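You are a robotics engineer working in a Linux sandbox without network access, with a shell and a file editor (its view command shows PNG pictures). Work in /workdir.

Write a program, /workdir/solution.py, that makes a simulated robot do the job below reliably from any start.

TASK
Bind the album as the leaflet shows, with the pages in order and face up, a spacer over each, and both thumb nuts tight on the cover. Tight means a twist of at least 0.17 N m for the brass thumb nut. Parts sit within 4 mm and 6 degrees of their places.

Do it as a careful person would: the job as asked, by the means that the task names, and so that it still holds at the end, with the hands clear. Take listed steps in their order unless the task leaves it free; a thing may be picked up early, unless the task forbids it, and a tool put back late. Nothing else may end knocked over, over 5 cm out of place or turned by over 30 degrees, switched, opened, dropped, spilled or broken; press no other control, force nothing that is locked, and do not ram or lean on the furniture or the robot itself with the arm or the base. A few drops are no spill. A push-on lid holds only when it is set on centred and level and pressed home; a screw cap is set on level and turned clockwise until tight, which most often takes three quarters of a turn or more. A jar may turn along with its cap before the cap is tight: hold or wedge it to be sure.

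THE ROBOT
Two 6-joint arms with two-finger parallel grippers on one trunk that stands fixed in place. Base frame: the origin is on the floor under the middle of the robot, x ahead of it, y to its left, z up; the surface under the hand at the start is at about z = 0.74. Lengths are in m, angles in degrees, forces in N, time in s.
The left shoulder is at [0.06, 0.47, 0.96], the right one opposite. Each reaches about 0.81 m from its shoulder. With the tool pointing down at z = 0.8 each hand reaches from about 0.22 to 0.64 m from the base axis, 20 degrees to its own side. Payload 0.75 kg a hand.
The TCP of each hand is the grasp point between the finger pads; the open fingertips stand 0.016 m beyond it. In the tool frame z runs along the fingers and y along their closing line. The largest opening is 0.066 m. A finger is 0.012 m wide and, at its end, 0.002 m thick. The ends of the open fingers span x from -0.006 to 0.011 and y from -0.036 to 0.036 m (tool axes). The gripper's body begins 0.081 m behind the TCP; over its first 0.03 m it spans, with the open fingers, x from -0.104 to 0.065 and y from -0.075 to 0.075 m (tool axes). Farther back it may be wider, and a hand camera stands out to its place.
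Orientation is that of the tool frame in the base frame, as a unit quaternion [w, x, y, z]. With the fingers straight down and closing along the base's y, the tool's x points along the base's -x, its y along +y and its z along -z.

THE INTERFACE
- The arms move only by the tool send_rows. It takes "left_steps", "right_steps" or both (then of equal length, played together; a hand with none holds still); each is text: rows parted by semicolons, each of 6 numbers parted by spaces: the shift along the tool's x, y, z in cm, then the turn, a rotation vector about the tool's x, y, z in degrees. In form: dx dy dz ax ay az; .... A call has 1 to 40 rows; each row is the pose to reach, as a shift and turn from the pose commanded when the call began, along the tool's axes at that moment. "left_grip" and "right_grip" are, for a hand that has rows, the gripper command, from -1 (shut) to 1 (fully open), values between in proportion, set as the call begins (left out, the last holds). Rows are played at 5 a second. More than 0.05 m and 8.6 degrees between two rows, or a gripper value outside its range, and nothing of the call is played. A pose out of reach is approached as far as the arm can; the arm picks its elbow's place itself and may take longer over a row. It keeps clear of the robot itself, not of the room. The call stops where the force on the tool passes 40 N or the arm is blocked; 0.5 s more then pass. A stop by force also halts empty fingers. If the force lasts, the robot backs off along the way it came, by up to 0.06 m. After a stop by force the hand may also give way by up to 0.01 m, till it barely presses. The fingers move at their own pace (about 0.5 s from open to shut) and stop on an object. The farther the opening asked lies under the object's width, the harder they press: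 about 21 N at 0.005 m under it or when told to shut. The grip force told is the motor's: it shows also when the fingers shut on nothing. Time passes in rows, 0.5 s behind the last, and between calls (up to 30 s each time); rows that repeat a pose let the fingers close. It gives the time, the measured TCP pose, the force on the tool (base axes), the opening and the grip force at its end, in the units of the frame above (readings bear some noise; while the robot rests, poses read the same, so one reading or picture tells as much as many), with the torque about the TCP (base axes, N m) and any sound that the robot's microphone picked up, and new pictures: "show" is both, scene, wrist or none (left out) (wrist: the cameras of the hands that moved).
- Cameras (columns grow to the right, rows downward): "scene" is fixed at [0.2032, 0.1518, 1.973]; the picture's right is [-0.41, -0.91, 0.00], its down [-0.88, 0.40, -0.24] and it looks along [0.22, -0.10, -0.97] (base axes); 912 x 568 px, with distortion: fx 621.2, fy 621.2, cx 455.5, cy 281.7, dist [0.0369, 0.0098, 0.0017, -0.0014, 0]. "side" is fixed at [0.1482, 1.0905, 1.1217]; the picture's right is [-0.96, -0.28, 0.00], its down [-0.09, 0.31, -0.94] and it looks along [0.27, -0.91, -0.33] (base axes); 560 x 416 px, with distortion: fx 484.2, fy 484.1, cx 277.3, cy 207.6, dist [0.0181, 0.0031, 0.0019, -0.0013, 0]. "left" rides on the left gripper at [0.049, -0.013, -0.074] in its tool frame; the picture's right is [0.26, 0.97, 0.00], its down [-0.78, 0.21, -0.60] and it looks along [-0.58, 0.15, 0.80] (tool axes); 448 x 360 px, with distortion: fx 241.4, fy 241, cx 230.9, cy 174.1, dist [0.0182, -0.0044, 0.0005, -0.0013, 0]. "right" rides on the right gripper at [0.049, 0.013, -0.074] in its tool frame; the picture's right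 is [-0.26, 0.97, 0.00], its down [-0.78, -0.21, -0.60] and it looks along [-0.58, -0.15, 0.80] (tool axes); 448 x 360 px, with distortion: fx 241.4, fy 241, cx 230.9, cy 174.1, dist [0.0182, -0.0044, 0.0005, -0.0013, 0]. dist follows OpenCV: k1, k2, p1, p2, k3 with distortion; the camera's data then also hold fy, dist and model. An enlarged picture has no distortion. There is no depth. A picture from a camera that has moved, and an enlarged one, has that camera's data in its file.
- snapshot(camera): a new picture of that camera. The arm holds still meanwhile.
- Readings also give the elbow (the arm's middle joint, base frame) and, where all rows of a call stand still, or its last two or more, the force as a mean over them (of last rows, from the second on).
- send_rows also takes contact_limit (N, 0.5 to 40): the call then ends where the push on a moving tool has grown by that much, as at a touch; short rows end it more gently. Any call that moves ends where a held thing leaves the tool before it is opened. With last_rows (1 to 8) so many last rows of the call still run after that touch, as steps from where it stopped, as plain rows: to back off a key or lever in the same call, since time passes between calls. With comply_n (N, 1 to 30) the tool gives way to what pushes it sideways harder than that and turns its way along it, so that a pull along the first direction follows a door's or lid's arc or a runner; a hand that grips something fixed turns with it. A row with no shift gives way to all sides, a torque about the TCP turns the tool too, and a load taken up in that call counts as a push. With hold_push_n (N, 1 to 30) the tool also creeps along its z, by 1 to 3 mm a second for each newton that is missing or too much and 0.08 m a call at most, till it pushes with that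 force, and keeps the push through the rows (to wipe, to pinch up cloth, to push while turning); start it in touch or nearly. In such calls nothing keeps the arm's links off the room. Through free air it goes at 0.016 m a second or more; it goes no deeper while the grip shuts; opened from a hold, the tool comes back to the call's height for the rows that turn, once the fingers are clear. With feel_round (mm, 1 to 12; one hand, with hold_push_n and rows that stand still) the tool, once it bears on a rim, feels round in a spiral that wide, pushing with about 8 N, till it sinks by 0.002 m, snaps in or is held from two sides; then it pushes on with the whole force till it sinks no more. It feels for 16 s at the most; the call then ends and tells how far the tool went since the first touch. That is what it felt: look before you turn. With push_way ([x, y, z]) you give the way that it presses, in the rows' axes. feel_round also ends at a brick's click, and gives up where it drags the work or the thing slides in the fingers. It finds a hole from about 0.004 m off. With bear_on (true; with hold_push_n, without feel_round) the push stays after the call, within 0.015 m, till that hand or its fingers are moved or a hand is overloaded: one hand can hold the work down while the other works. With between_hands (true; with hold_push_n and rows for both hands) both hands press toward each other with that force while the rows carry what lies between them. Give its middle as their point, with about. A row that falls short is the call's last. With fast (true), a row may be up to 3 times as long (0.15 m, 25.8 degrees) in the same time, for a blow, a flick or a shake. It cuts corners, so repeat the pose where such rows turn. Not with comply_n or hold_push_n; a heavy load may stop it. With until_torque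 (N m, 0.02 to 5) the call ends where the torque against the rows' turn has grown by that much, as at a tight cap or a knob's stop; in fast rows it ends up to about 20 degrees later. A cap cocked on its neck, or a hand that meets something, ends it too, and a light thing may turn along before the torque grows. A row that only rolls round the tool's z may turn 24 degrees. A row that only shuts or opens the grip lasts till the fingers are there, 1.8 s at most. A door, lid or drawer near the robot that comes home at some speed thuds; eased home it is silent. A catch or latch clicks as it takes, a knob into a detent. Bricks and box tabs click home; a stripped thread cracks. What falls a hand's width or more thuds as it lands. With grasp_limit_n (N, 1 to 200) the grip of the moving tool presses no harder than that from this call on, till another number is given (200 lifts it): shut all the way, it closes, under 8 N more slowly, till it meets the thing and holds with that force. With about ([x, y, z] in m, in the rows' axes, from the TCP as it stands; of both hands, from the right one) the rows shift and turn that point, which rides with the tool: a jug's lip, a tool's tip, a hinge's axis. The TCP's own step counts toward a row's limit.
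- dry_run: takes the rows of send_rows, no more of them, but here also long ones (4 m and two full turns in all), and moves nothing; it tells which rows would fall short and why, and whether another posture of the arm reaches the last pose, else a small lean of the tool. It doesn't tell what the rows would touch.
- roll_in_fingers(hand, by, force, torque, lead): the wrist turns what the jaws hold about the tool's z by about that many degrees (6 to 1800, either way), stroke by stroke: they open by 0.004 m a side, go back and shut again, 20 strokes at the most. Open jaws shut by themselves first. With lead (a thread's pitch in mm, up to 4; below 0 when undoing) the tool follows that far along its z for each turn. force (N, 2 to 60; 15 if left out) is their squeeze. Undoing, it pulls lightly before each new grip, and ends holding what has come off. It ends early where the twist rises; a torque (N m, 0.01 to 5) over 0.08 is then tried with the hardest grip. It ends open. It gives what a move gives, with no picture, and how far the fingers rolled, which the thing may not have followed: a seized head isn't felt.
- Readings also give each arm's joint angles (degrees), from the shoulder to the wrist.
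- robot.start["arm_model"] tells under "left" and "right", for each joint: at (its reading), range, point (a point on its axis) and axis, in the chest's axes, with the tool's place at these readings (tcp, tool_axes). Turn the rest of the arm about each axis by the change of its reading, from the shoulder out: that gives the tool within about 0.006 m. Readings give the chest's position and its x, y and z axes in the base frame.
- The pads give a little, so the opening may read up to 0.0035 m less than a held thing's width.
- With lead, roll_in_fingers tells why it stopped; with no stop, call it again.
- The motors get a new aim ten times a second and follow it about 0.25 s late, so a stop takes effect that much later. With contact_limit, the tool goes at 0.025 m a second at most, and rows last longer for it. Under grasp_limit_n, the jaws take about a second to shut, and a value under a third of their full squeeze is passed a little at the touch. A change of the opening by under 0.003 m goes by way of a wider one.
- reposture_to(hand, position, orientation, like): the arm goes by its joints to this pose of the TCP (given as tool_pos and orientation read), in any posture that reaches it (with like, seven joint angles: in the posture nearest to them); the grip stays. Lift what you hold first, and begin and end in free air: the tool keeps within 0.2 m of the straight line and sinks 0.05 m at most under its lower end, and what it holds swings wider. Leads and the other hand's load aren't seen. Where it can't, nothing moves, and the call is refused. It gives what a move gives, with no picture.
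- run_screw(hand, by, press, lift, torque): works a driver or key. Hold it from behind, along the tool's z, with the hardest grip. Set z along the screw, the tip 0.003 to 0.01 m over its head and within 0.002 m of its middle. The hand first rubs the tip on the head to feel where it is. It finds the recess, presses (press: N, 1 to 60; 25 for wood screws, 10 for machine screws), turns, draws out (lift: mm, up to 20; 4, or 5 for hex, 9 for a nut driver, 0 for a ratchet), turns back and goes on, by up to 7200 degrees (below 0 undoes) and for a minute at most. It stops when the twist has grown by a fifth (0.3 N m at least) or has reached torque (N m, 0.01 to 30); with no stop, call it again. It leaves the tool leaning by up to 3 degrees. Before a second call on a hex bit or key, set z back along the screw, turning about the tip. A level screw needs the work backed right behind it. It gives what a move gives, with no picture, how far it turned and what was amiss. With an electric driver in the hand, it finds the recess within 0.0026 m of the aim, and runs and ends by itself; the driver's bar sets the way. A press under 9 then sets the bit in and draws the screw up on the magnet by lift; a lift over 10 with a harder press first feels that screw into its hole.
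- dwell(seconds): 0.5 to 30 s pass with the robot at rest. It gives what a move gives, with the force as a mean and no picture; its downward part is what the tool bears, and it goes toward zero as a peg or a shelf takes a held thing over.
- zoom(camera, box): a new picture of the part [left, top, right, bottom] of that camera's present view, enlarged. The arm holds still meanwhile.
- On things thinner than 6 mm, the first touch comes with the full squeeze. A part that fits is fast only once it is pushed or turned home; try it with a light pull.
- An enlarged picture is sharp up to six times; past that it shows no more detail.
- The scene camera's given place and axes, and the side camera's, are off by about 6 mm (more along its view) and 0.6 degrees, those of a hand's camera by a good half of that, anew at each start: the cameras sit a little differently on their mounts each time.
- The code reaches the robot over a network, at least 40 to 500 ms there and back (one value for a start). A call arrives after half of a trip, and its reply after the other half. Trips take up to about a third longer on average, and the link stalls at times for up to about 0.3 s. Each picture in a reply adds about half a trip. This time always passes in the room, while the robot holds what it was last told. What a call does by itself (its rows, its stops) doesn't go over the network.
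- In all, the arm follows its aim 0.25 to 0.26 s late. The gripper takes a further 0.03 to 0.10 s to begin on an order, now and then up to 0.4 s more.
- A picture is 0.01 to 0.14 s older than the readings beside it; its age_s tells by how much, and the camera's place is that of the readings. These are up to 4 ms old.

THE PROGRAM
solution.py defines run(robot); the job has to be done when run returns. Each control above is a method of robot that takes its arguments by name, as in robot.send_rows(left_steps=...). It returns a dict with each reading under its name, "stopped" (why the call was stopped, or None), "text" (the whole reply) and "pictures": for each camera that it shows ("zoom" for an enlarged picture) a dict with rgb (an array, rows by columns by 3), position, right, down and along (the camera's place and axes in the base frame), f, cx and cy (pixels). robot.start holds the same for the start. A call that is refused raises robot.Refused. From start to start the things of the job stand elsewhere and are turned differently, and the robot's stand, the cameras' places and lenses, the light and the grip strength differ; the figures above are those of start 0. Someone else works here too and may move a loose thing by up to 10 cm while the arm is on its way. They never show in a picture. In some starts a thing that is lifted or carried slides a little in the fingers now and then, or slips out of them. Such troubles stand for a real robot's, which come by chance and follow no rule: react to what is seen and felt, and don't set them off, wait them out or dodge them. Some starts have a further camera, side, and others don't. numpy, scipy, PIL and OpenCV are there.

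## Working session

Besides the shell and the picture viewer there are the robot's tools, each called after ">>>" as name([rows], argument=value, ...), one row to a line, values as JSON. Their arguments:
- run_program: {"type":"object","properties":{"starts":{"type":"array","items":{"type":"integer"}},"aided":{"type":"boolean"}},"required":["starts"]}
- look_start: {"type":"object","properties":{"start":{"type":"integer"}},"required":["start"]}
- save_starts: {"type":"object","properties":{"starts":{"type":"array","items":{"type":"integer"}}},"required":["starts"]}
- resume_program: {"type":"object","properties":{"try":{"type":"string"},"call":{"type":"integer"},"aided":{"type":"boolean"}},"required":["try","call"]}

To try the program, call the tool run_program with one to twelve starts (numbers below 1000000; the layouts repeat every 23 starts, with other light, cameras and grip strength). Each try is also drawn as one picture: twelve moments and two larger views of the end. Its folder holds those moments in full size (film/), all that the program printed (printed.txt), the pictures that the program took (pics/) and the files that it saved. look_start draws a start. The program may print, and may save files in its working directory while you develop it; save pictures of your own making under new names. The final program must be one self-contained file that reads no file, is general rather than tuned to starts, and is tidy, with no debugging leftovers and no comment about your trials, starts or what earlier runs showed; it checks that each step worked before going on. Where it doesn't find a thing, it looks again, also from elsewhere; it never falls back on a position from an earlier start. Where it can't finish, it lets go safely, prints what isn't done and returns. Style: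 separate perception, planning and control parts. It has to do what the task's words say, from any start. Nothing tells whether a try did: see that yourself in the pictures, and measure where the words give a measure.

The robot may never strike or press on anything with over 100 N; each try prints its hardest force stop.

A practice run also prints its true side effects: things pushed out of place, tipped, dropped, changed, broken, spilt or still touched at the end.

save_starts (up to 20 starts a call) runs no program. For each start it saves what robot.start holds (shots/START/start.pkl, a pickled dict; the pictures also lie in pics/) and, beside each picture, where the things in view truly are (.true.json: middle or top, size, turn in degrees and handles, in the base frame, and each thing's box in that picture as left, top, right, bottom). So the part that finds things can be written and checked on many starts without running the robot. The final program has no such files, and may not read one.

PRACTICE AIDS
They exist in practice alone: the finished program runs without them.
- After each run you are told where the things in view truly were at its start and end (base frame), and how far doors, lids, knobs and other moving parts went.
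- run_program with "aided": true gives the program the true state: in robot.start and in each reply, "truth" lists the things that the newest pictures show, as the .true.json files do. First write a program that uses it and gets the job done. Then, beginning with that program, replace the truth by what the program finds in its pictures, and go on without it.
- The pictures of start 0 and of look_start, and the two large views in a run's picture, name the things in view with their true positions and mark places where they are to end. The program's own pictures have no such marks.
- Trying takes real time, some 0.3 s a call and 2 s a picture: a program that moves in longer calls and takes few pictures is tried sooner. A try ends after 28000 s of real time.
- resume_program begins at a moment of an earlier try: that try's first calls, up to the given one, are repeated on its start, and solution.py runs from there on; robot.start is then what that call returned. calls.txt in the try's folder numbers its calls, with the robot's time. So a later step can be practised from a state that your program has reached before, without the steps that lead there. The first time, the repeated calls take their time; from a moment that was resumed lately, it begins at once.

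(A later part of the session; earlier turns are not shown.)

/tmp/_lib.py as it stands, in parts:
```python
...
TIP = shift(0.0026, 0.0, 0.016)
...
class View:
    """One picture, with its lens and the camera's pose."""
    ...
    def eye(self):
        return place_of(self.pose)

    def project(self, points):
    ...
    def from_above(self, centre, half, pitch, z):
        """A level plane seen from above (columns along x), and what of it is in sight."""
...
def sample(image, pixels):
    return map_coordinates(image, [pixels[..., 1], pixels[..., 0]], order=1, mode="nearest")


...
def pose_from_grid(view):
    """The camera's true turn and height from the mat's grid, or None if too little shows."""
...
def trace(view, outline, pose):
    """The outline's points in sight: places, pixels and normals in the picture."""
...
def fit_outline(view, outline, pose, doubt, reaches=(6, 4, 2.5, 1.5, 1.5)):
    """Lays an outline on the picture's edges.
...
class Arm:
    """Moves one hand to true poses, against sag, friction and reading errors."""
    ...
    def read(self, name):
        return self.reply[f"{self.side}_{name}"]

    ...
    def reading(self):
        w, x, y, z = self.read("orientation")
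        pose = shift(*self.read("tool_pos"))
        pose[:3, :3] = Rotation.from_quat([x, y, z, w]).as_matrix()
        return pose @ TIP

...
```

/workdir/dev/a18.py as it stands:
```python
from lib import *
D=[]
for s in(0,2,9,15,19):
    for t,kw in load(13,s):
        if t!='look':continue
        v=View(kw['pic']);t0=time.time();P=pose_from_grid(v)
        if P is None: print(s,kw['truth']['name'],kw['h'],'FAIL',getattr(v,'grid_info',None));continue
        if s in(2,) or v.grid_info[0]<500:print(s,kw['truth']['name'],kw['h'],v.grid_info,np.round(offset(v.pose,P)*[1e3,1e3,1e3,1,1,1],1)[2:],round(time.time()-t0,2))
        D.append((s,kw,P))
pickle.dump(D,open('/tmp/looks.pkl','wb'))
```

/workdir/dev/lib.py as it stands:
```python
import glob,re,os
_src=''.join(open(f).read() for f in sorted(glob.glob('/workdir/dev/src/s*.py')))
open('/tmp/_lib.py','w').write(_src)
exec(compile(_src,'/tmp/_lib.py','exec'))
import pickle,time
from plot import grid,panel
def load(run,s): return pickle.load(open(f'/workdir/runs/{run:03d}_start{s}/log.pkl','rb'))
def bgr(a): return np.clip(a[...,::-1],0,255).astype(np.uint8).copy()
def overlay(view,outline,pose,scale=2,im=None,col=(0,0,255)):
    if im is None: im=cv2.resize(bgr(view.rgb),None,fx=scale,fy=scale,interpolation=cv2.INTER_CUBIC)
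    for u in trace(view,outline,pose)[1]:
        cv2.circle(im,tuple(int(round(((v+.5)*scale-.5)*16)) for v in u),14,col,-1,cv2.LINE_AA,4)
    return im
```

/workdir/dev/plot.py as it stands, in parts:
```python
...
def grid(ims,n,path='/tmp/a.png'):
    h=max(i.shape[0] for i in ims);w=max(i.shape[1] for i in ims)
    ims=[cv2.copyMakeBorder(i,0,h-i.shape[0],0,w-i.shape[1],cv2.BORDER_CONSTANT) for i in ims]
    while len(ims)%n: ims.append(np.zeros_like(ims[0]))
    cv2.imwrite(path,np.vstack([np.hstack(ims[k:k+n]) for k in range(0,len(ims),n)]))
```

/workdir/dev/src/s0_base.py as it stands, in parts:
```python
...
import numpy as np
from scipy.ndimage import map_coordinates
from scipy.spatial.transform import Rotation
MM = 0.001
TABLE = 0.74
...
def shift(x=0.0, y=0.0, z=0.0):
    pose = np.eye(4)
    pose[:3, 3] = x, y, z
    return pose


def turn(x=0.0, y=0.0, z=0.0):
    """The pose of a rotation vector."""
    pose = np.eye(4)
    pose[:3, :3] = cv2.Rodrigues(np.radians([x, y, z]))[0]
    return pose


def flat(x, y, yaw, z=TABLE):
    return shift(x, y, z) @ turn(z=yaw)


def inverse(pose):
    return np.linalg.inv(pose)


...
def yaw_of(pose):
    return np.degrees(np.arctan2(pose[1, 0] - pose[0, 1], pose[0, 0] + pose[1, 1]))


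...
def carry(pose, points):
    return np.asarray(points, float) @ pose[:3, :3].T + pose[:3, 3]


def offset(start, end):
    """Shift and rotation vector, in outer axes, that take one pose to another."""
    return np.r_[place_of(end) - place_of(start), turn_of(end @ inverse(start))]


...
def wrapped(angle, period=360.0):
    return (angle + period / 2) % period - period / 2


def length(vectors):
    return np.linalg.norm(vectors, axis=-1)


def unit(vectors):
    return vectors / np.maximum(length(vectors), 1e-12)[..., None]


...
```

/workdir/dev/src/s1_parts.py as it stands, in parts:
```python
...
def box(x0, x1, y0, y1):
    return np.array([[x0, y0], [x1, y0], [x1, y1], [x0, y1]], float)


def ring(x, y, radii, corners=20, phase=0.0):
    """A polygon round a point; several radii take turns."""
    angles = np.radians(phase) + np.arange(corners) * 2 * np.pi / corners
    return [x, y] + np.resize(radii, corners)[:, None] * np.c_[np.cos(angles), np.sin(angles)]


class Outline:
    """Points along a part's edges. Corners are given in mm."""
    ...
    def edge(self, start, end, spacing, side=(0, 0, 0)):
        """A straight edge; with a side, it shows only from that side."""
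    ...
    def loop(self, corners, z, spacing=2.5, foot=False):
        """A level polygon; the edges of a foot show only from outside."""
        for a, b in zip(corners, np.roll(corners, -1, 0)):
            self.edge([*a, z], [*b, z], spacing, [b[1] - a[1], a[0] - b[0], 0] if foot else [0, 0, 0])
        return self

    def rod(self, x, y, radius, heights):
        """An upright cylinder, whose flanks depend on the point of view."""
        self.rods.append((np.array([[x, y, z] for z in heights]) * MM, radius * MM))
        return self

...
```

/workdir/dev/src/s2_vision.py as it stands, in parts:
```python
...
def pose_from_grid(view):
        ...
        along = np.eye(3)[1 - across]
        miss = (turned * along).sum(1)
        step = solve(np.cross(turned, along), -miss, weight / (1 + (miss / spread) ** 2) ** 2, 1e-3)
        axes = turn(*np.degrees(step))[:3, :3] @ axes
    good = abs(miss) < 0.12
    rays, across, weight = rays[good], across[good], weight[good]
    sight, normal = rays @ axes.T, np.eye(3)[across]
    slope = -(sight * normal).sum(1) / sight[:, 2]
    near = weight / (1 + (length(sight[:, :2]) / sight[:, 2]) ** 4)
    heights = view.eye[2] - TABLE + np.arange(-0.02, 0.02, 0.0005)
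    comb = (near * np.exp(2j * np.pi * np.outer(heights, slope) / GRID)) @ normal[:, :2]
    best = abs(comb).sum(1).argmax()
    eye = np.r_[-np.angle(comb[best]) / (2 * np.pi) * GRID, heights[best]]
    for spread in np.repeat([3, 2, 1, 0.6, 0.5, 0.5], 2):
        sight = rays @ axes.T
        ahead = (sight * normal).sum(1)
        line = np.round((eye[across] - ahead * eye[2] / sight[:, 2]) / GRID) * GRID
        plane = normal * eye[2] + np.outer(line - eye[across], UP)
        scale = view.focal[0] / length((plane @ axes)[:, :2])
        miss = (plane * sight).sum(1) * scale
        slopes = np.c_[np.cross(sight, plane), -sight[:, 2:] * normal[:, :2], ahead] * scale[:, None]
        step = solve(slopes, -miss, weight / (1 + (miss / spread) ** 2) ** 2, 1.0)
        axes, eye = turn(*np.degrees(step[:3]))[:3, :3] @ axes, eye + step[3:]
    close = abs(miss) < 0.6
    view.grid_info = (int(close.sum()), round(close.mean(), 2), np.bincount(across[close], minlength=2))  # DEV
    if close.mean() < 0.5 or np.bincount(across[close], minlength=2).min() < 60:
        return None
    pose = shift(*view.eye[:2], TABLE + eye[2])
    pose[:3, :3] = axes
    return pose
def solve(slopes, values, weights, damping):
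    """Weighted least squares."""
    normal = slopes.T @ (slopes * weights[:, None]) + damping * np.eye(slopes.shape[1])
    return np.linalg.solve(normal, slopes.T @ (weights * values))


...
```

View /tmp/a.png

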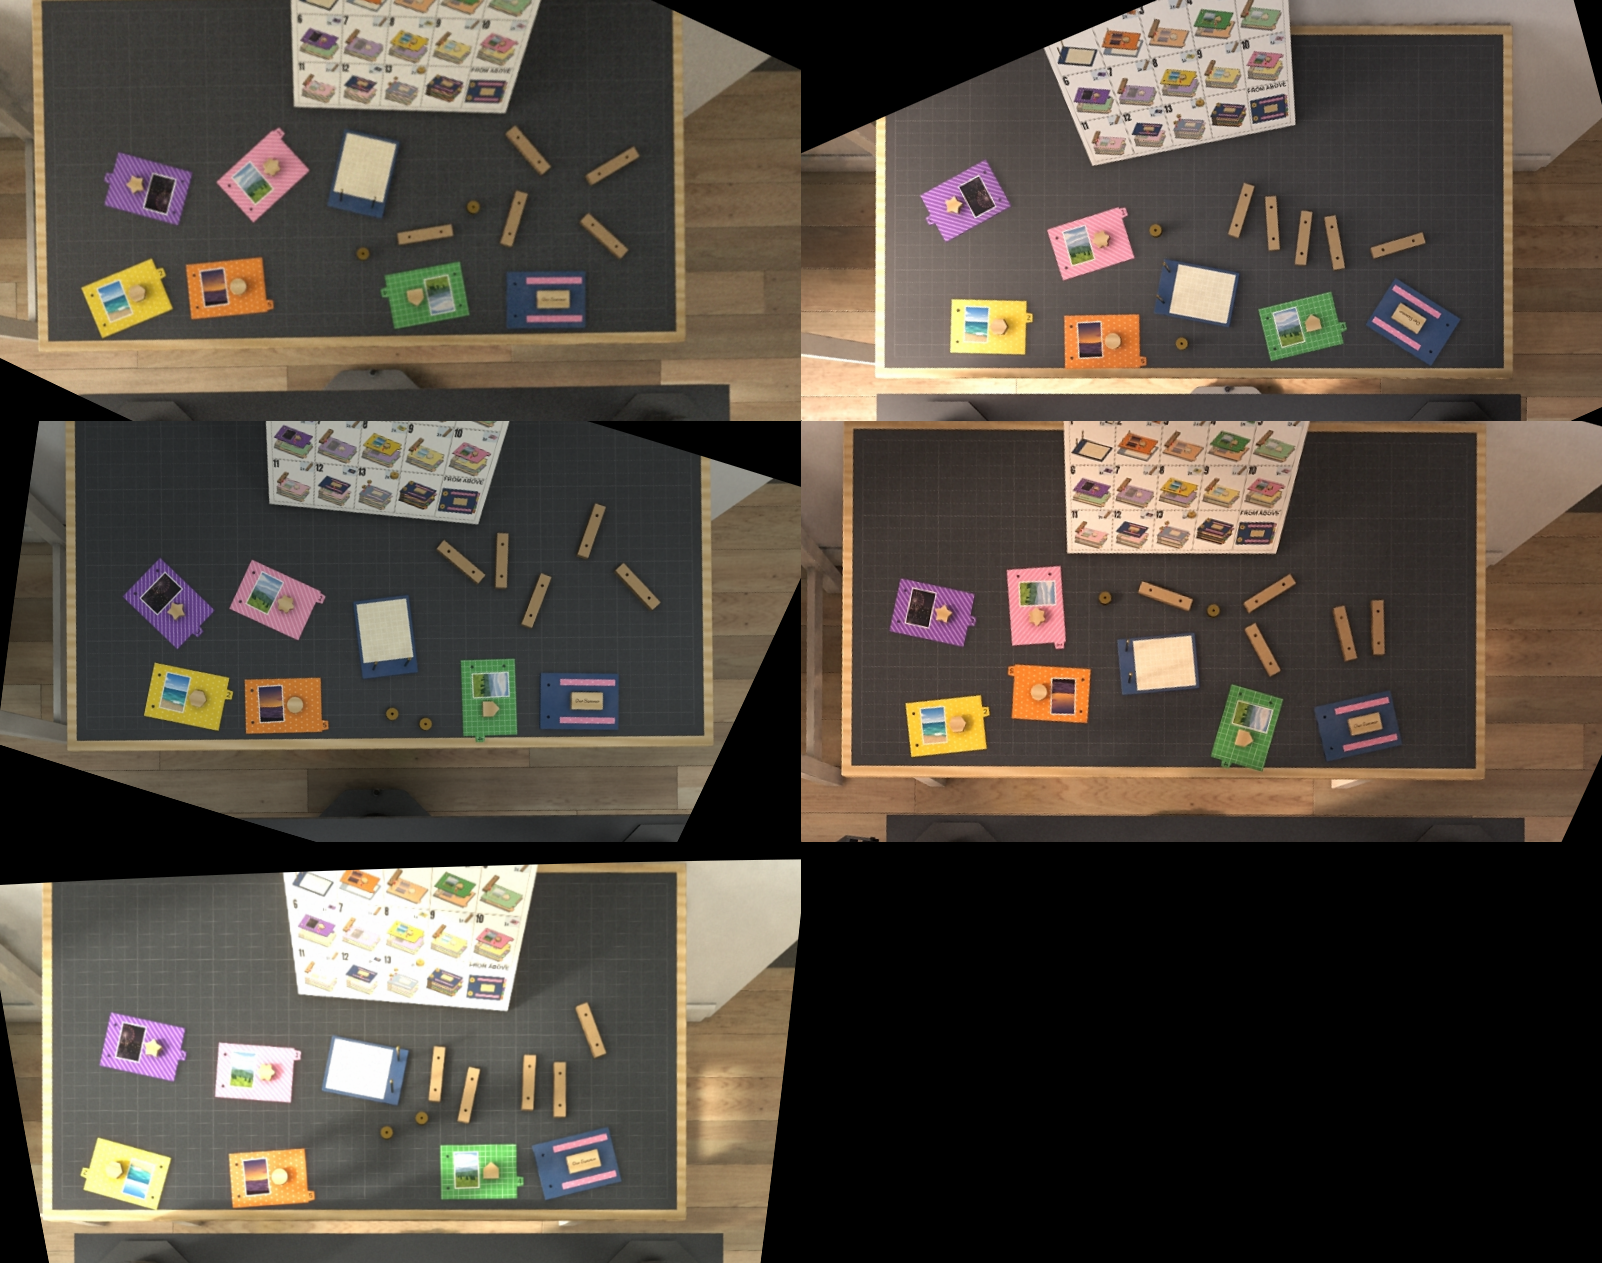

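```bash
cd /workdir/dev/src && cat >> s1_parts.py <<'EOF'


class Kind:
    """What one kind of part looks like and where it is gripped.

    A part's frame lies on its underside, midway between its holes, with x
    away from the spine. Lengths are given in mm and kept in m.
    """

    def __init__(self, name, body, thickness, height, paint, grips, period=360):
        self.name, self.period, self.paint = name, period, paint
        self.body = body * MM
        self.thickness, self.height = thickness * MM, height * MM
        self.grips = [(np.array(point) * MM, way, width * MM) for point, way, width in grips]
        self.middle = np.r_[(self.body.min(0) + self.body.max(0)) / 2, 0.0]
        self.radius = length(self.body - self.middle[:2]).max()
        self.outline = Outline().loop(body, thickness)
        if thickness > 3:
            self.outline.loop(body, 0, 4, foot=True)

    def with_holes(self):
        for y in POSTS:
            self.outline.loop(ring(0, y, 3.1, 12), self.thickness / MM)
        return self


POSTS = (-32, 32)
POST_TOP = 73 * MM
MAT, WOOD, BLUE, DARK = (66, 65, 63), (212, 178, 125), (55, 73, 103), (25, 22, 20)


def page(name, colour, photo, tab, ornament, ways):
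    body = np.r_[box(-14, 138, -54, 54)[:2], box(138, 151, tab - 9, tab + 9), box(-14, 138, -54, 54)[2:]]
    paint = [(body, colour), (box(12.5, 62.5, -33, 41), (235, 232, 225)), (box(14.5, 60.5, -31, 4), photo[0]),
             (box(14.5, 60.5, 4, 39), photo[1]), (ornament, WOOD)]
    grips = [((86 + out * np.cos(np.radians(way)), out * np.sin(np.radians(way)), 2), way, width)
             for way, width, out in ways]
    kind = Kind(name + " page", body, 2, 11, paint, grips).with_holes()
    kind.outline.loop(ornament, 11)
    return kind


HOUSE = np.array([[71, -15], [101, -15], [101, 5], [86, 18], [71, 5]], float)
PAGES = [
    page("orange", (238, 142, 58), ((70, 50, 80), (170, 100, 85)), -41, ring(86, 0, 16, 32),
         [(way, 32, 0) for way in range(0, 180, 20)]),
    page("green", (90, 160, 86), ((85, 115, 65), (185, 195, 210)), -20, HOUSE, [(0, 30, 0), (90, 33, 1.5)]),
    page("purple", (150, 92, 178), ((45, 40, 42), (55, 45, 48)), 0, ring(86, 0, (19, 11.5), 10, 90),
         [(way, 33, 2.5) for way in range(18, 360, 72)]),
    page("yellow", (240, 218, 75), ((130, 180, 170), (140, 180, 220)), 20, ring(86, 0, 18, 6),
         [(way, 31, 0) for way in (30, 90, 150)]),
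    page("pink", (238, 155, 172), ((90, 125, 65), (180, 190, 205)), 41, ring(86, 0, (18, 16, 13, 16), 24),
         [(way, 31, 0) for way in (30, 90, 150)]),
]

BOARD, PLAQUE, LINING = box(-16, 140, -56, 56), box(44, 106, -17, 17), box(15, 135, -50, 50)
STRIPS = box(23, 134, 32, 44.5), box(23, 134, -44.5, -32)
COVER = Kind("cover", BOARD, 4, 14, [(BOARD, BLUE), (PLAQUE, WOOD)] + [(s, (230, 140, 165)) for s in STRIPS],
             [((66, 0, 4), 90, 34)]).with_holes()
COVER.outline.loop(PLAQUE, 14).loop(STRIPS[0], 4).loop(STRIPS[1], 4)

BACK = Kind("back", BOARD, 4, 73, [(BOARD, BLUE), (LINING, (228, 215, 180))],
            [((0, y, 22), way, 5) for y in POSTS for way in range(-60, 61, 20)])
BACK.outline.loop(LINING, 4)
for post in POSTS:
    BACK.outline.rod(0, post, 2.5, range(8, 64, 4))

BAR = box(-11, 11, -54, 54)
SPACER = Kind("spacer", BAR, 9, 9, [(BAR, (175, 140, 98))] + [(ring(0, y, 3.1), DARK) for y in POSTS],
              [((0, 0, 0), 0, 22)], period=180).with_holes()

DISC = ring(0, 0, 12, 32)
NUT = Kind("nut", DISC, 12, 12, [(DISC, (135, 102, 42)), (ring(0, 0, 2.5), DARK)],
           [((0, 0, 0), way, 24) for way in range(0, 180, 15)], period=0)
NUT.outline.loop(ring(0, 0, 2.5, 10), 12)

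STACK = [kind for sheet in PAGES for kind in (sheet, SPACER)] + [COVER]
KIT = [BACK] + STACK + [NUT, NUT]


def finger_outline(opening):
    """The edges of both fingers that stand out in the hand's own camera."""
    outline = Outline()
    for side in (1, -1):
        tip = np.array([0.0, side * opening / 2 / MM, 0.0])
        inner, outer = np.array([-0.349, 0.095 * side, -1]), np.array([0.202, 0.431 * side, -1])
        heel, toe = tip + [-4.85, 0, 0], tip + [4.95, 1.93 * side, 0]
        outline.edge(tip + [-3, 0, 0], tip + [3, 0, 0], 0.6)
        outline.edge(heel + 2 * inner, heel + 20 * inner, 1.0).edge(toe + 2 * outer, toe + 14 * outer, 0.8)
    return outline


def finger_corners(opening, side):
    """Corners round one finger, in the hand's frame."""
    corners = np.array([[6, -1, 1], [-6, -1, 1], [6, 3, 1], [-6, 3, 1], [12, 9, -16], [-19, 2, -38],
                        [12, 45, -30], [0, 60, -45], [-25, 50, -60], [-29, 4, -62]])
    return (corners * MM + [0, opening / 2, 0]) * [1, side, 1]
EOF
cat > s3_find.py <<'EOF'


# =============================================================================
# Perception: finding parts
# =============================================================================

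class Thing:
    """A part and where it lies."""

    def __init__(self, kind, pose, score=1.0):
        self.kind, self.pose, self.score = kind, pose, score

    @property
    def middle(self):
        return carry(self.pose, self.kind.middle)

    @property
    def footprint(self):
        return carry(self.pose, np.c_[self.kind.body, 0 * self.kind.body[:, 0]])[:, :2]


def features(rgb):
    """Brightness and two colour differences, on a log scale."""
    r, g, b = np.moveaxis(np.log(np.asarray(rgb, np.float32) + 20), -1, 0)
    return np.stack([(r + g + b) / 3, 1.6 * (r - g), 1.1 * (b - g)])


def template(kind, yaw, pitch):
    """A part from above with a rim of mat, and the mask of both."""
    half = int((kind.radius + 8 * MM) / pitch) + 1
    fine = 3
    size = (2 * half + 1) * fine
    image, mask = np.full((size, size, 3), MAT, np.uint8), np.zeros((size, size), np.uint8)
    axes = turn(z=yaw)[:2, :2]

    def corners(polygon):
        return [np.round(((polygon - kind.middle[:2]) @ axes.T / pitch * fine + size // 2) * 8).astype(np.int32)]

    for polygon, colour in kind.paint:
        cv2.fillPoly(image, corners(polygon * MM), colour, cv2.LINE_AA, 3)
    cv2.fillPoly(mask, corners(kind.body), 255, shift=3)
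    cv2.polylines(mask, corners(kind.body), True, 255, int(14 * MM / pitch * fine), shift=3)
    image, mask = (cv2.resize(a, None, fx=1 / fine, fy=1 / fine, interpolation=cv2.INTER_AREA) for a in (image, mask))
    return features(cv2.GaussianBlur(image, (0, 0), 0.5)), mask.astype(np.float32) / 255


def search(view, kind, centre, half, yaws=None, count=1, z=TABLE):
    """The best matches of a kind whose middle lies in a box round a centre, best first."""
    pitch = min(4 * MM, kind.radius / 8, np.ptp(kind.body, axis=0).min() / 8)
    if yaws is None:
        yaws = np.arange(0, max(kind.period, 1), 7.5)
    border = int((kind.radius + 8 * MM) / pitch) + 1
    image, seen, corner = view.from_above(centre, np.asarray(half) + border * pitch, pitch, z + kind.thickness)
    shape = [cv2.getOptimalDFTSize(n) for n in seen.shape]
    rows, columns = (n - 2 * border for n in seen.shape)
    picture = features(image)
    picture = (picture - features(MAT)[:, None, None]) * seen
    spectra = rfft2(np.r_[picture, [(picture ** 2).sum(0), seen]].astype(np.float32), shape)
    best, best_yaw = np.full((rows, columns), -1.0), np.zeros((rows, columns))
    for yaw in yaws:
        model, mask = template(kind, yaw, pitch)
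        model = model - features(MAT)[:, None, None]
        own = rfft2(np.r_[model * mask, [(model ** 2).sum(0) * mask, mask]], shape).conj()
        sums = irfft2(np.r_[spectra * own[4], own[:4] * spectra[4], [(spectra[:3] * own[:3]).sum(0)]],
                      shape)[:, :rows, :columns]
        area = np.maximum(sums[4], 1.0)
        spread = np.maximum(sums[3] - (sums[:3] ** 2).sum(0) / area, 0) + 0.01 * area
        own_spread = np.maximum(sums[8] - (sums[5:8] ** 2).sum(0) / area, 0) + 0.01 * area
        match = (sums[9] - (sums[:3] * sums[5:8]).sum(0) / area) / np.sqrt(spread * own_spread)
        match -= 0.12 * length(np.moveaxis(sums[:3] - sums[5:8], 0, -1) * [0.5, 1, 1]) / area
        match *= np.minimum(1, area / mask.sum() / 0.6)
        best_yaw[match > best] = yaw
        best = np.maximum(best, match)
    found = []
    for _ in range(count):
        row, column = np.unravel_index(best.argmax(), best.shape)
        middle = corner + pitch * (np.array([column, row]) + border)
        found.append(Thing(kind, flat(*middle, best_yaw[row, column], z) @ shift(*-kind.middle), best[row, column]))
        body = (found[-1].footprint - corner) / pitch - border
        cv2.fillPoly(best, [np.round(body).astype(np.int32)], -1.0)
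    return found


def overlap(first, second):
    """The share of the smaller of two footprints that the other covers."""
    hulls = [cv2.convexHull(thing.footprint.astype(np.float32) / MM) for thing in (first, second)]
    return cv2.intersectConvexConvex(*hulls)[0] / min(map(cv2.contourArea, hulls))


class Table:
    """The mat's extent and the leaflet's stand, from a picture of the whole table."""

    PITCH = 4 * MM

    def __init__(self, view):
        image, seen, self.corner = view.from_above((0.55, 0.0), (0.45, 0.85), self.PITCH, TABLE)
        look = features(image)
        xs, ys = (self.corner[i] + self.PITCH * np.arange(seen.shape[1 - i]) for i in (0, 1))
        inner = np.outer(abs(ys) < 0.5, abs(xs - 0.52) < 0.18) & seen
        dim = inner & (look[0] < np.percentile(look[0][inner], 60))
        look -= np.median(look[:, dim], axis=1)[:, None, None]
        mat = (look[0] < 0.6) & (np.hypot(look[1], look[2]) < 0.22)
        along_x = mat[abs(ys) < 0.5].mean(0)
        along_y = mat[:, (xs > 0.35) & (xs < 0.8)].mean(1)
        self.near = xs[(along_x < 0.1) & (xs < 0.45)].max(initial=0.2)
        self.right = ys[(along_y < 0.1) & (ys < -0.4)].max(initial=-0.7)
        self.left = ys[(along_y < 0.1) & (ys > 0.4)].min(initial=0.7)
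        on_mat = np.outer((ys > self.right + 0.02) & (ys < self.left - 0.02), xs > self.near + 0.25)
        bright = cv2.morphologyEx((on_mat & seen & (look[0] > 0.5)).astype(np.uint8), cv2.MORPH_OPEN, np.ones((3, 3)))
        blob = max(cv2.findContours(bright, cv2.RETR_EXTERNAL, cv2.CHAIN_APPROX_SIMPLE)[0], key=cv2.contourArea)
        self.leaflet = cv2.convexHull(blob)[:, 0] * self.PITCH + self.corner

    def holds(self, points, margin=0.0):
        x, y = points[..., 0], points[..., 1]
        return (x > self.near + margin) & (y > self.right + margin) & (y < self.left - margin)


def distance_to(polygon, points):
    """About how far points lie outside a convex polygon; below 0 inside."""
    hull = cv2.convexHull(polygon.astype(np.float32))[:, 0].astype(float)
    sides = unit(np.roll(hull, -1, 0) - hull)
    normals = np.c_[sides[:, 1], -sides[:, 0]]
    return (points[..., :2] @ normals.T - (hull * normals).sum(1)).max(-1)


def survey(view, table, wanted, known=()):
    """Looks for parts all over the table, except where known things lie."""
    centre = (table.near + 0.27, (table.left + table.right) / 2)
    half = (0.29, (table.left - table.right) / 2 + 0.02)
    candidates = [thing for kind in dict.fromkeys(wanted)
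                  for thing in search(view, kind, centre, half, count=KIT.count(kind) * 3 + 1)]
    wanted, found = list(wanted), []
    for thing in sorted(candidates, key=lambda thing: -thing.score - 2 * thing.kind.radius):
        if (thing.kind in wanted and thing.score > 0.5 and distance_to(table.leaflet, thing.middle) > 0
                and table.holds(thing.middle, -0.02)
                and all(overlap(thing, other) < 0.5 for other in found + list(known))):
            thing.pose = fit_outline(view, thing.kind.outline, thing.pose, LYING, (2, 1.5, 1))[0]
            wanted.remove(thing.kind)
            found.append(thing)
    return found


LYING = (4 * MM, 4 * MM, 0.3 * MM, 0.2, 0.2, 4.0)


def camera_mount(view, opening):
    """Where a hand's camera truly sits, from a view, in the hand's frame, of its fingers."""
    outline = finger_outline(opening)
    _, pixels, normals = trace(view, outline, np.eye(4))
    dark = cv2.GaussianBlur(np.minimum(view.rgb.max(2), 110), (0, 0), 2)
    points = outline.rows[:, :3]
    steps = np.arange(-12, 12.1, 0.75) * MM
    shifts = np.array(list(itertools.product(steps, steps, steps[::4])))
    pixels = view.project(points + shifts[:, None])
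    contrast = abs(sample(dark, pixels + 3 * normals) - sample(dark, pixels - 3 * normals)).sum(1)
    fingers, share = fit_outline(view, outline, shift(*shifts[contrast.argmax()]), [3 * MM] * 3 + [0.15] * 3)
    return inverse(fingers) @ view.pose, share
EOF
sed -i 's/^from scipy.ndimage import map_coordinates/from scipy.fft import irfft2, rfft2\nfrom scipy.ndimage import map_coordinates/' s0_base.py
cd .. && cat > a21.py <<'EOF'
from lib import *
from layouts import things as tr
def kind_of(n):
    for k in KIT:
        if k.name.split()[0] in n: return k
def truth_pose(t):
    k=kind_of(t['name']); return flat(*t['centre'][:2],t['yaw'])@shift(*-k.middle)
if __name__=='__main__':
  ims=[]
  for s in(0,2,9,15,19):
    L=load(13,s)
    for t,kw in L:
        if t=='fingers':
            class R: start={f"{kw['side']}_orientation":[0,0,1,0],f"{kw['side']}_tool_pos":[.4,0,1]}
            A=Arm(R,kw['side']);t0=time.time();M,sh=camera_mount(View(kw['pic'],A.mount),kw['opening']);print(s,kw['side'],np.round(offset(A.mount,M)*[1e3,1e3,1e3,1,1,1],2),round(sh,2),round(time.time()-t0,2))
    kw=[kw for t,kw in L if t=='scene'][0];v=View(kw['pic']);P=pose_from_grid(v);print('grid',v.grid_info,None if P is None else np.round(offset(v.pose,P)*[1e3,1e3,1e3,1,1,1],2))
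    if P is not None:v.pose=P
    t0=time.time();T=Table(v);F=survey(v,T,KIT);print(s,round(time.time()-t0,1),np.round([T.near,T.left,T.right],3),len(F))
    o=''
    for th in F:
        t=min((t for t in kw['truth'] if kind_of(t['name'])==th.kind),key=lambda t:length(np.array(t['centre'][:2])-th.middle[:2]))
        o+=f"{th.kind.name[:4]} {th.score:.2f} {np.round((th.middle[:2]-t['centre'][:2])*1e3)} {wrapped(yaw_of(th.pose)-t['yaw'],th.kind.period or 1):.0f}; "
    print(o)
    im=bgr(v.rgb)
    for th in F: overlay(v,th.kind.outline,th.pose,1,im)
    cv2.polylines(im,[v.project(np.c_[T.leaflet,0*T.leaflet[:,0]+TABLE]).astype(np.int32)],True,(0,255,0));ims.append(im)
  grid(ims[:4],2)
EOF
python a21.py
```

```text
0 left [ 3.77  1.8  -4.83 -0.07 -0.02  0.07] 0.99 0.15
0 right [ 0.02  2.68 -3.99  0.05 -0.    0.01] 1.0 0.11
grid (8927, np.float64(0.93), array([4557, 4370])) [ 0.    0.   -1.61 -0.16  0.49 -0.91]
0 1.9 [ 0.286  0.7   -0.56 ] 14
back 0.92 [4. 1.] 0; yell 0.88 [4. 1.] -0; cove 0.88 [4. 0.] -0; pink 0.85 [4. 1.] 0; purp 0.85 [4. 0.] -0; gree 0.85 [3. 1.] -1; oran 0.82 [4. 1.] -0; spac 0.83 [4. 1.] 0; spac 0.83 [3. 1.] -0; spac 0.80 [4. 1.] 1; spac 0.80 [4. 0.] -0; spac 0.76 [ 4. -0.] 0; nut 0.80 [4. 0.] 0; nut 0.76 [4. 1.] -0; 
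2 left [-0.14  1.67  1.83 -0.06  0.01  0.09] 0.99 0.14
2 right [-1.36  5.14  2.92 -0.21  0.02  0.35] 1.0 0.1
grid (18382, np.float64(0.96), array([9584, 8798])) [ 0.    0.   13.66  0.18 -0.3   0.03]
2 1.9 [ 0.242  0.652 -0.608] 14
cove 0.89 [10.  1.] -0; back 0.89 [10.  3.] 0; gree 0.88 [10.  2.] -0; pink 0.87 [10.  2.] 0; purp 0.83 [10.  2.] -0; oran 0.77 [10.  2.] -0; spac 0.84 [10.  2.] 0; yell 0.75 [10.  2.] -0; spac 0.83 [10.  2.] -0; spac 0.81 [11.  2.] 0; spac 0.80 [11.  2.] -0; spac 0.76 [10.  2.] -0; nut 0.78 [10.  2.] 0; nut 0.72 [11.  2.] 0; 
9 left [-0.37 -0.1   1.08  0.02 -0.01 -0.11] 0.99 0.14
9 right [ 2.15  2.26  0.35 -0.13 -0.01  0.32] 1.0 0.1
grid (7992, np.float64(0.31), array([4587, 3405])) None
9 1.9 [ 0.334  0.652 -0.612] 14
back 0.92 [4. 1.] 0; cove 0.88 [ 8. -1.] 0; pink 0.87 [2. 1.] 0; purp 0.86 [0. 1.] 0; yell 0.82 [2. 0.] 1; gree 0.82 [ 6. -0.] 1; oran 0.81 [3. 0.] 0; spac 0.81 [8. 3.] 0; spac 0.81 [7. 2.] -0; spac 0.81 [6. 2.] 0; spac 0.80 [5. 2.] 1; spac 0.76 [7. 3.] 1; nut 0.83 [ 4. -1.] 0; nut 0.82 [ 5. -0.] -0; 
15 left [-2.63  1.71  0.01 -0.03  0.03 -0.09] 0.99 0.14
15 right [ 1.89  0.32 -3.17  0.13 -0.01 -0.09] 1.0 0.1
grid (16669, np.float64(0.93), array([8638, 8031])) [ 0.    0.    6.08 -0.15 -0.18  0.26]
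15 1.9 [ 0.286  0.7   -0.56 ] 14
back 0.89 [3. 2.] 1; yell 0.86 [4. 0.] 1; cove 0.86 [4. 0.] -0; gree 0.84 [3. 1.] 0; purp 0.84 [3. 1.] 0; pink 0.83 [4. 1.] 0; oran 0.81 [3. 1.] -0; spac 0.81 [4. 0.] -0; spac 0.80 [4. 1.] 0; spac 0.80 [4. 1.] -0; spac 0.79 [4. 1.] 0; spac 0.75 [5. 1.] 1; nut 0.70 [3. 1.] 0; nut 0.69 [4. 0.] 0; 
19 left [ 0.91  2.23 -2.75 -0.01 -0.03 -0.09] 1.0 0.13
19 right [ 1.34 -1.07 -4.24  0.2   0.02 -0.2 ] 1.0 0.1
grid (18962, np.float64(0.96), array([9413, 9549])) [ 0.    0.    4.52  0.02  0.05 -0.03]
19 1.9 [ 0.234  0.7   -0.556] 14
cove 0.90 [3. 3.] -0; gree 0.86 [3. 3.] -1; back 0.84 [3. 3.] -0; purp 0.80 [3. 3.] -0; spac 0.84 [4. 2.] -0; spac 0.78 [4. 2.] 0; spac 0.77 [4. 3.] 1; spac 0.76 [4. 4.] 0; yell 0.67 [4. 2.] 1; spac 0.75 [4. 4.] 0; oran 0.66 [3. 3.] 0; pink 0.64 [3. 3.] -1; nut 0.81 [4. 3.] 0; nut 0.80 [3. 3.] -0; 
```

```bash
cd /workdir/dev && cat > a22.py <<'EOF'
from lib import *
ims=[]
for s in range(23):
    st=pickle.load(open(f'../shots/{s}/start.pkl','rb'))
    v=View(st['pictures']['scene']);P=pose_from_grid(v)
    print(s,v.grid_info[:2],None if P is None else np.round(offset(v.pose,P)*[1e3,1e3,1e3,1,1,1],2)[2:],'side' in st['pictures'])
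    if 'side' in st['pictures'] and len(ims)<4:
        v=View(st['pictures']['side']);im=cv2.resize((255*(bgr(v.rgb)/255)**.6).astype(np.uint8),None,fx=1.6,fy=1.6)
        class R: start=st
        for sd in('left','right'):
            A=Arm(R,sd);T=A.reading@inverse(TIP)
            for z in(-.081,-.111):
                u=v.project(carry(T,np.c_[box(-.104,.065,-.075,.075),[z]*4]))*1.6;cv2.polylines(im,[u.astype(np.int32)],True,(0,0,255))
        ims.append(im)
grid(ims,2)
EOF
python a22.py
```

```text
0 (7333, np.float64(0.92)) [-1.71 -0.17  0.49 -0.92] True
1 (14994, np.float64(0.95)) [-0.04  0.07 -0.42 -0.61] True
2 (15992, np.float64(0.94)) [13.7   0.18 -0.3   0.03] True
3 (15020, np.float64(0.92)) [-3.73 -0.12 -0.41 -0.31] True
4 (13003, np.float64(0.83)) [-1.24  0.02  0.16 -0.25] True
5 (17044, np.float64(0.87)) [ 1.18 -0.48 -0.43 -0.21] True
6 (5128, np.float64(0.23)) None True
7 (13710, np.float64(0.82)) [ 0.69 -0.59 -0.38  0.1 ] True
8 (5853, np.float64(0.35)) None True
9 (7737, np.float64(0.32)) None True
10 (4619, np.float64(0.22)) None True
11 (17274, np.float64(0.91)) [ 2.32  0.2   0.14 -0.74] True
12 (16264, np.float64(0.93)) [-0.72 -0.15 -0.22 -0.26] True
13 (2639, np.float64(0.15)) None True
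14 (18037, np.float64(0.86)) [-8.9  -0.24  0.45  0.29] True
15 (14678, np.float64(0.92)) [ 5.99 -0.16 -0.19  0.26] True
16 (5934, np.float64(0.37)) None True
17 (15002, np.float64(0.92)) [12.04  0.23 -0.07 -0.25] True
18 (12817, np.float64(0.94)) [ 4.54 -0.66 -0.22 -0.22] True
19 (15760, np.float64(0.95)) [ 4.6   0.02  0.05 -0.03] True
20 (16936, np.float64(0.88)) [-0.87  0.83  0.58 -0.28] True
21 (2439, np.float64(0.19)) None True
22 (4737, np.float64(0.32)) None True
```

View /tmp/a.png

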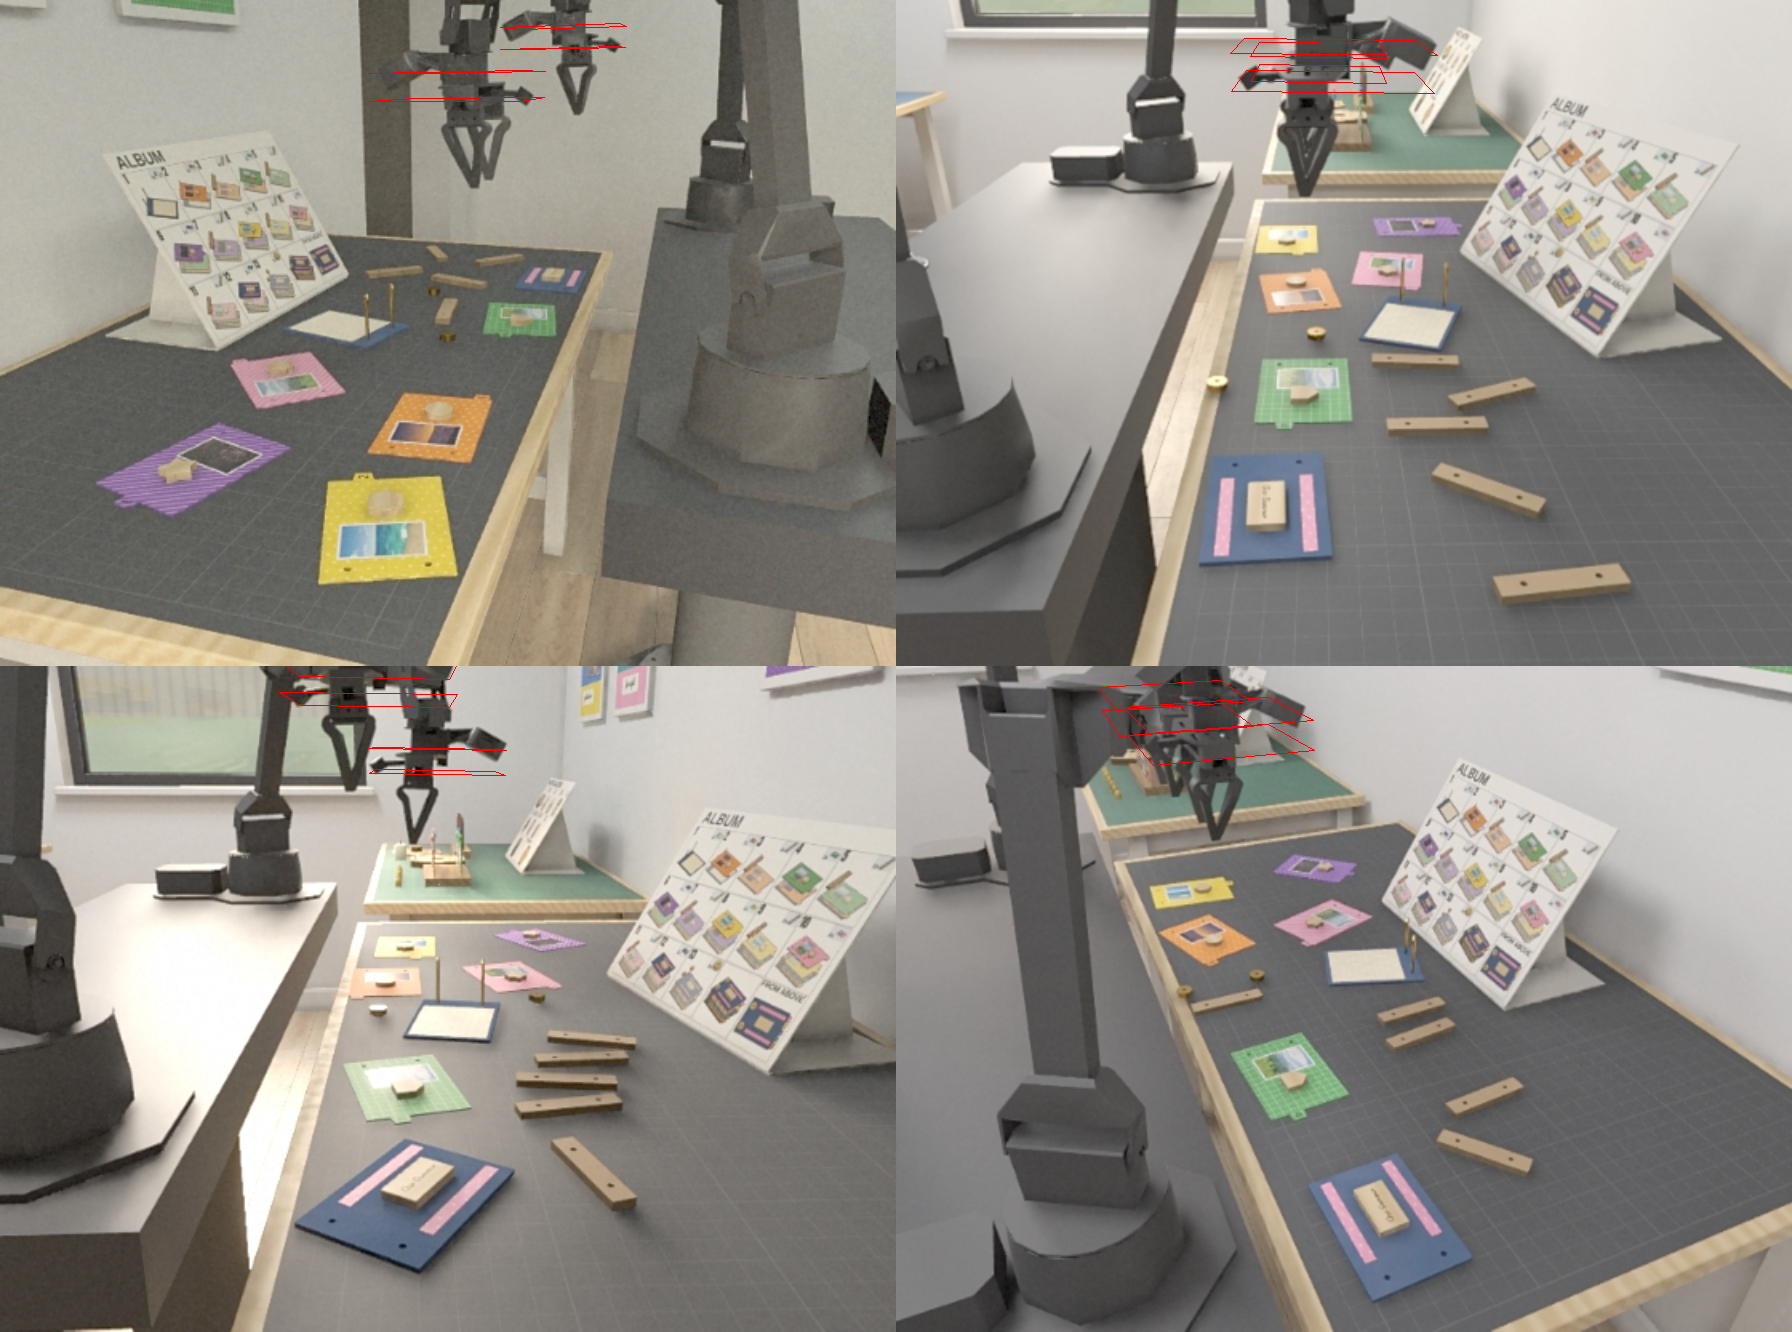

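```bash
cd /workdir/dev/src && python - <<'EOF'
s=open('s2_vision.py').read()
s=s.replace("""    near = weight / (1 + (length(sight[:, :2]) / sight[:, 2]) ** 4)
    heights = view.eye[2] - TABLE + np.arange(-0.02, 0.02, 0.0005)
""","""    spots = sight[:, :2] / sight[:, 2:] * (view.eye[2] - TABLE)
    away = length(spots - np.median(spots[sight[:, 2] <= np.median(sight[:, 2])], axis=0))
    near = weight / (1 + (away / 0.15) ** 4)
    heights = view.eye[2] - TABLE + np.arange(-0.02, 0.02, 0.0005)
""")
s=s.replace("""    for spread in np.repeat([3, 2, 1, 0.6, 0.5, 0.5], 2):
""","""    for spread, extent in np.repeat([(3, 0.15), (2, 0.2), (1.5, 0.3), (1, 0.5), (0.6, 1), (0.5, 1)], 2, axis=0):
""")
s=s.replace("step = solve(slopes, -miss, weight / (1 + (miss / spread) ** 2) ** 2, 1.0)","step = solve(slopes, -miss, weight / (1 + (away / extent) ** 4) / (1 + (miss / spread) ** 2) ** 2, 1.0)")
open('s2_vision.py','w').write(s)
EOF
cd .. && python a22.py | awk '{printf "%s | ", $0} END {print ""}' | sed 's/np.float64//g; s/True//g' && python a18.py | grep -v '^2 '
```

```text
0 (7332, (0.92)) [-1.73 -0.17  0.48 -0.92]  | 1 (14994, (0.95)) [-0.08  0.07 -0.43 -0.61]  | 2 (15990, (0.94)) [13.68  0.17 -0.3   0.03]  | 3 (15025, (0.92)) [-3.71 -0.13 -0.41 -0.31]  | 4 (12999, (0.83)) [-1.29  0.02  0.16 -0.26]  | 5 (17040, (0.87)) [ 1.14 -0.48 -0.43 -0.21]  | 6 (18814, (0.84)) [ 3.27  0.22 -0.04 -0.02]  | 7 (13712, (0.82)) [ 0.7  -0.6  -0.38  0.1 ]  | 8 (14744, (0.89)) [ 0.37 -0.45 -0.04  0.69]  | 9 (21527, (0.89)) [-1.18 -0.08 -0.32 -0.47]  | 10 (18415, (0.89)) [ 7.81 -0.14  0.1   0.74]  | 11 (17275, (0.91)) [ 2.33  0.19  0.15 -0.74]  | 12 (16255, (0.93)) [-0.79 -0.16 -0.23 -0.26]  | 13 (15694, (0.87)) [-2.71 -0.12 -0.26  0.66]  | 14 (18036, (0.86)) [-8.95 -0.24  0.44  0.29]  | 15 (14682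, (0.92)) [ 6.16 -0.15 -0.17  0.26]  | 16 (14815, (0.93)) [-12.12   0.03  -0.2    0.27]  | 17 (15001, (0.92)) [12.01  0.23 -0.07 -0.25]  | 18 (12817, (0.94)) [ 4.49 -0.66 -0.22 -0.22]  | 19 (15765, (0.95)) [ 4.56  0.02  0.05 -0.03]  | 20 (16935, (0.88)) [-0.85  0.83  0.58 -0.28]  | 21 (10799, (0.86)) [ 8.37  0.37 -0.22  0.33]  | 22 (12385, (0.83)) [ 5.17  0.06 -0.05 -0.21]  | 
```

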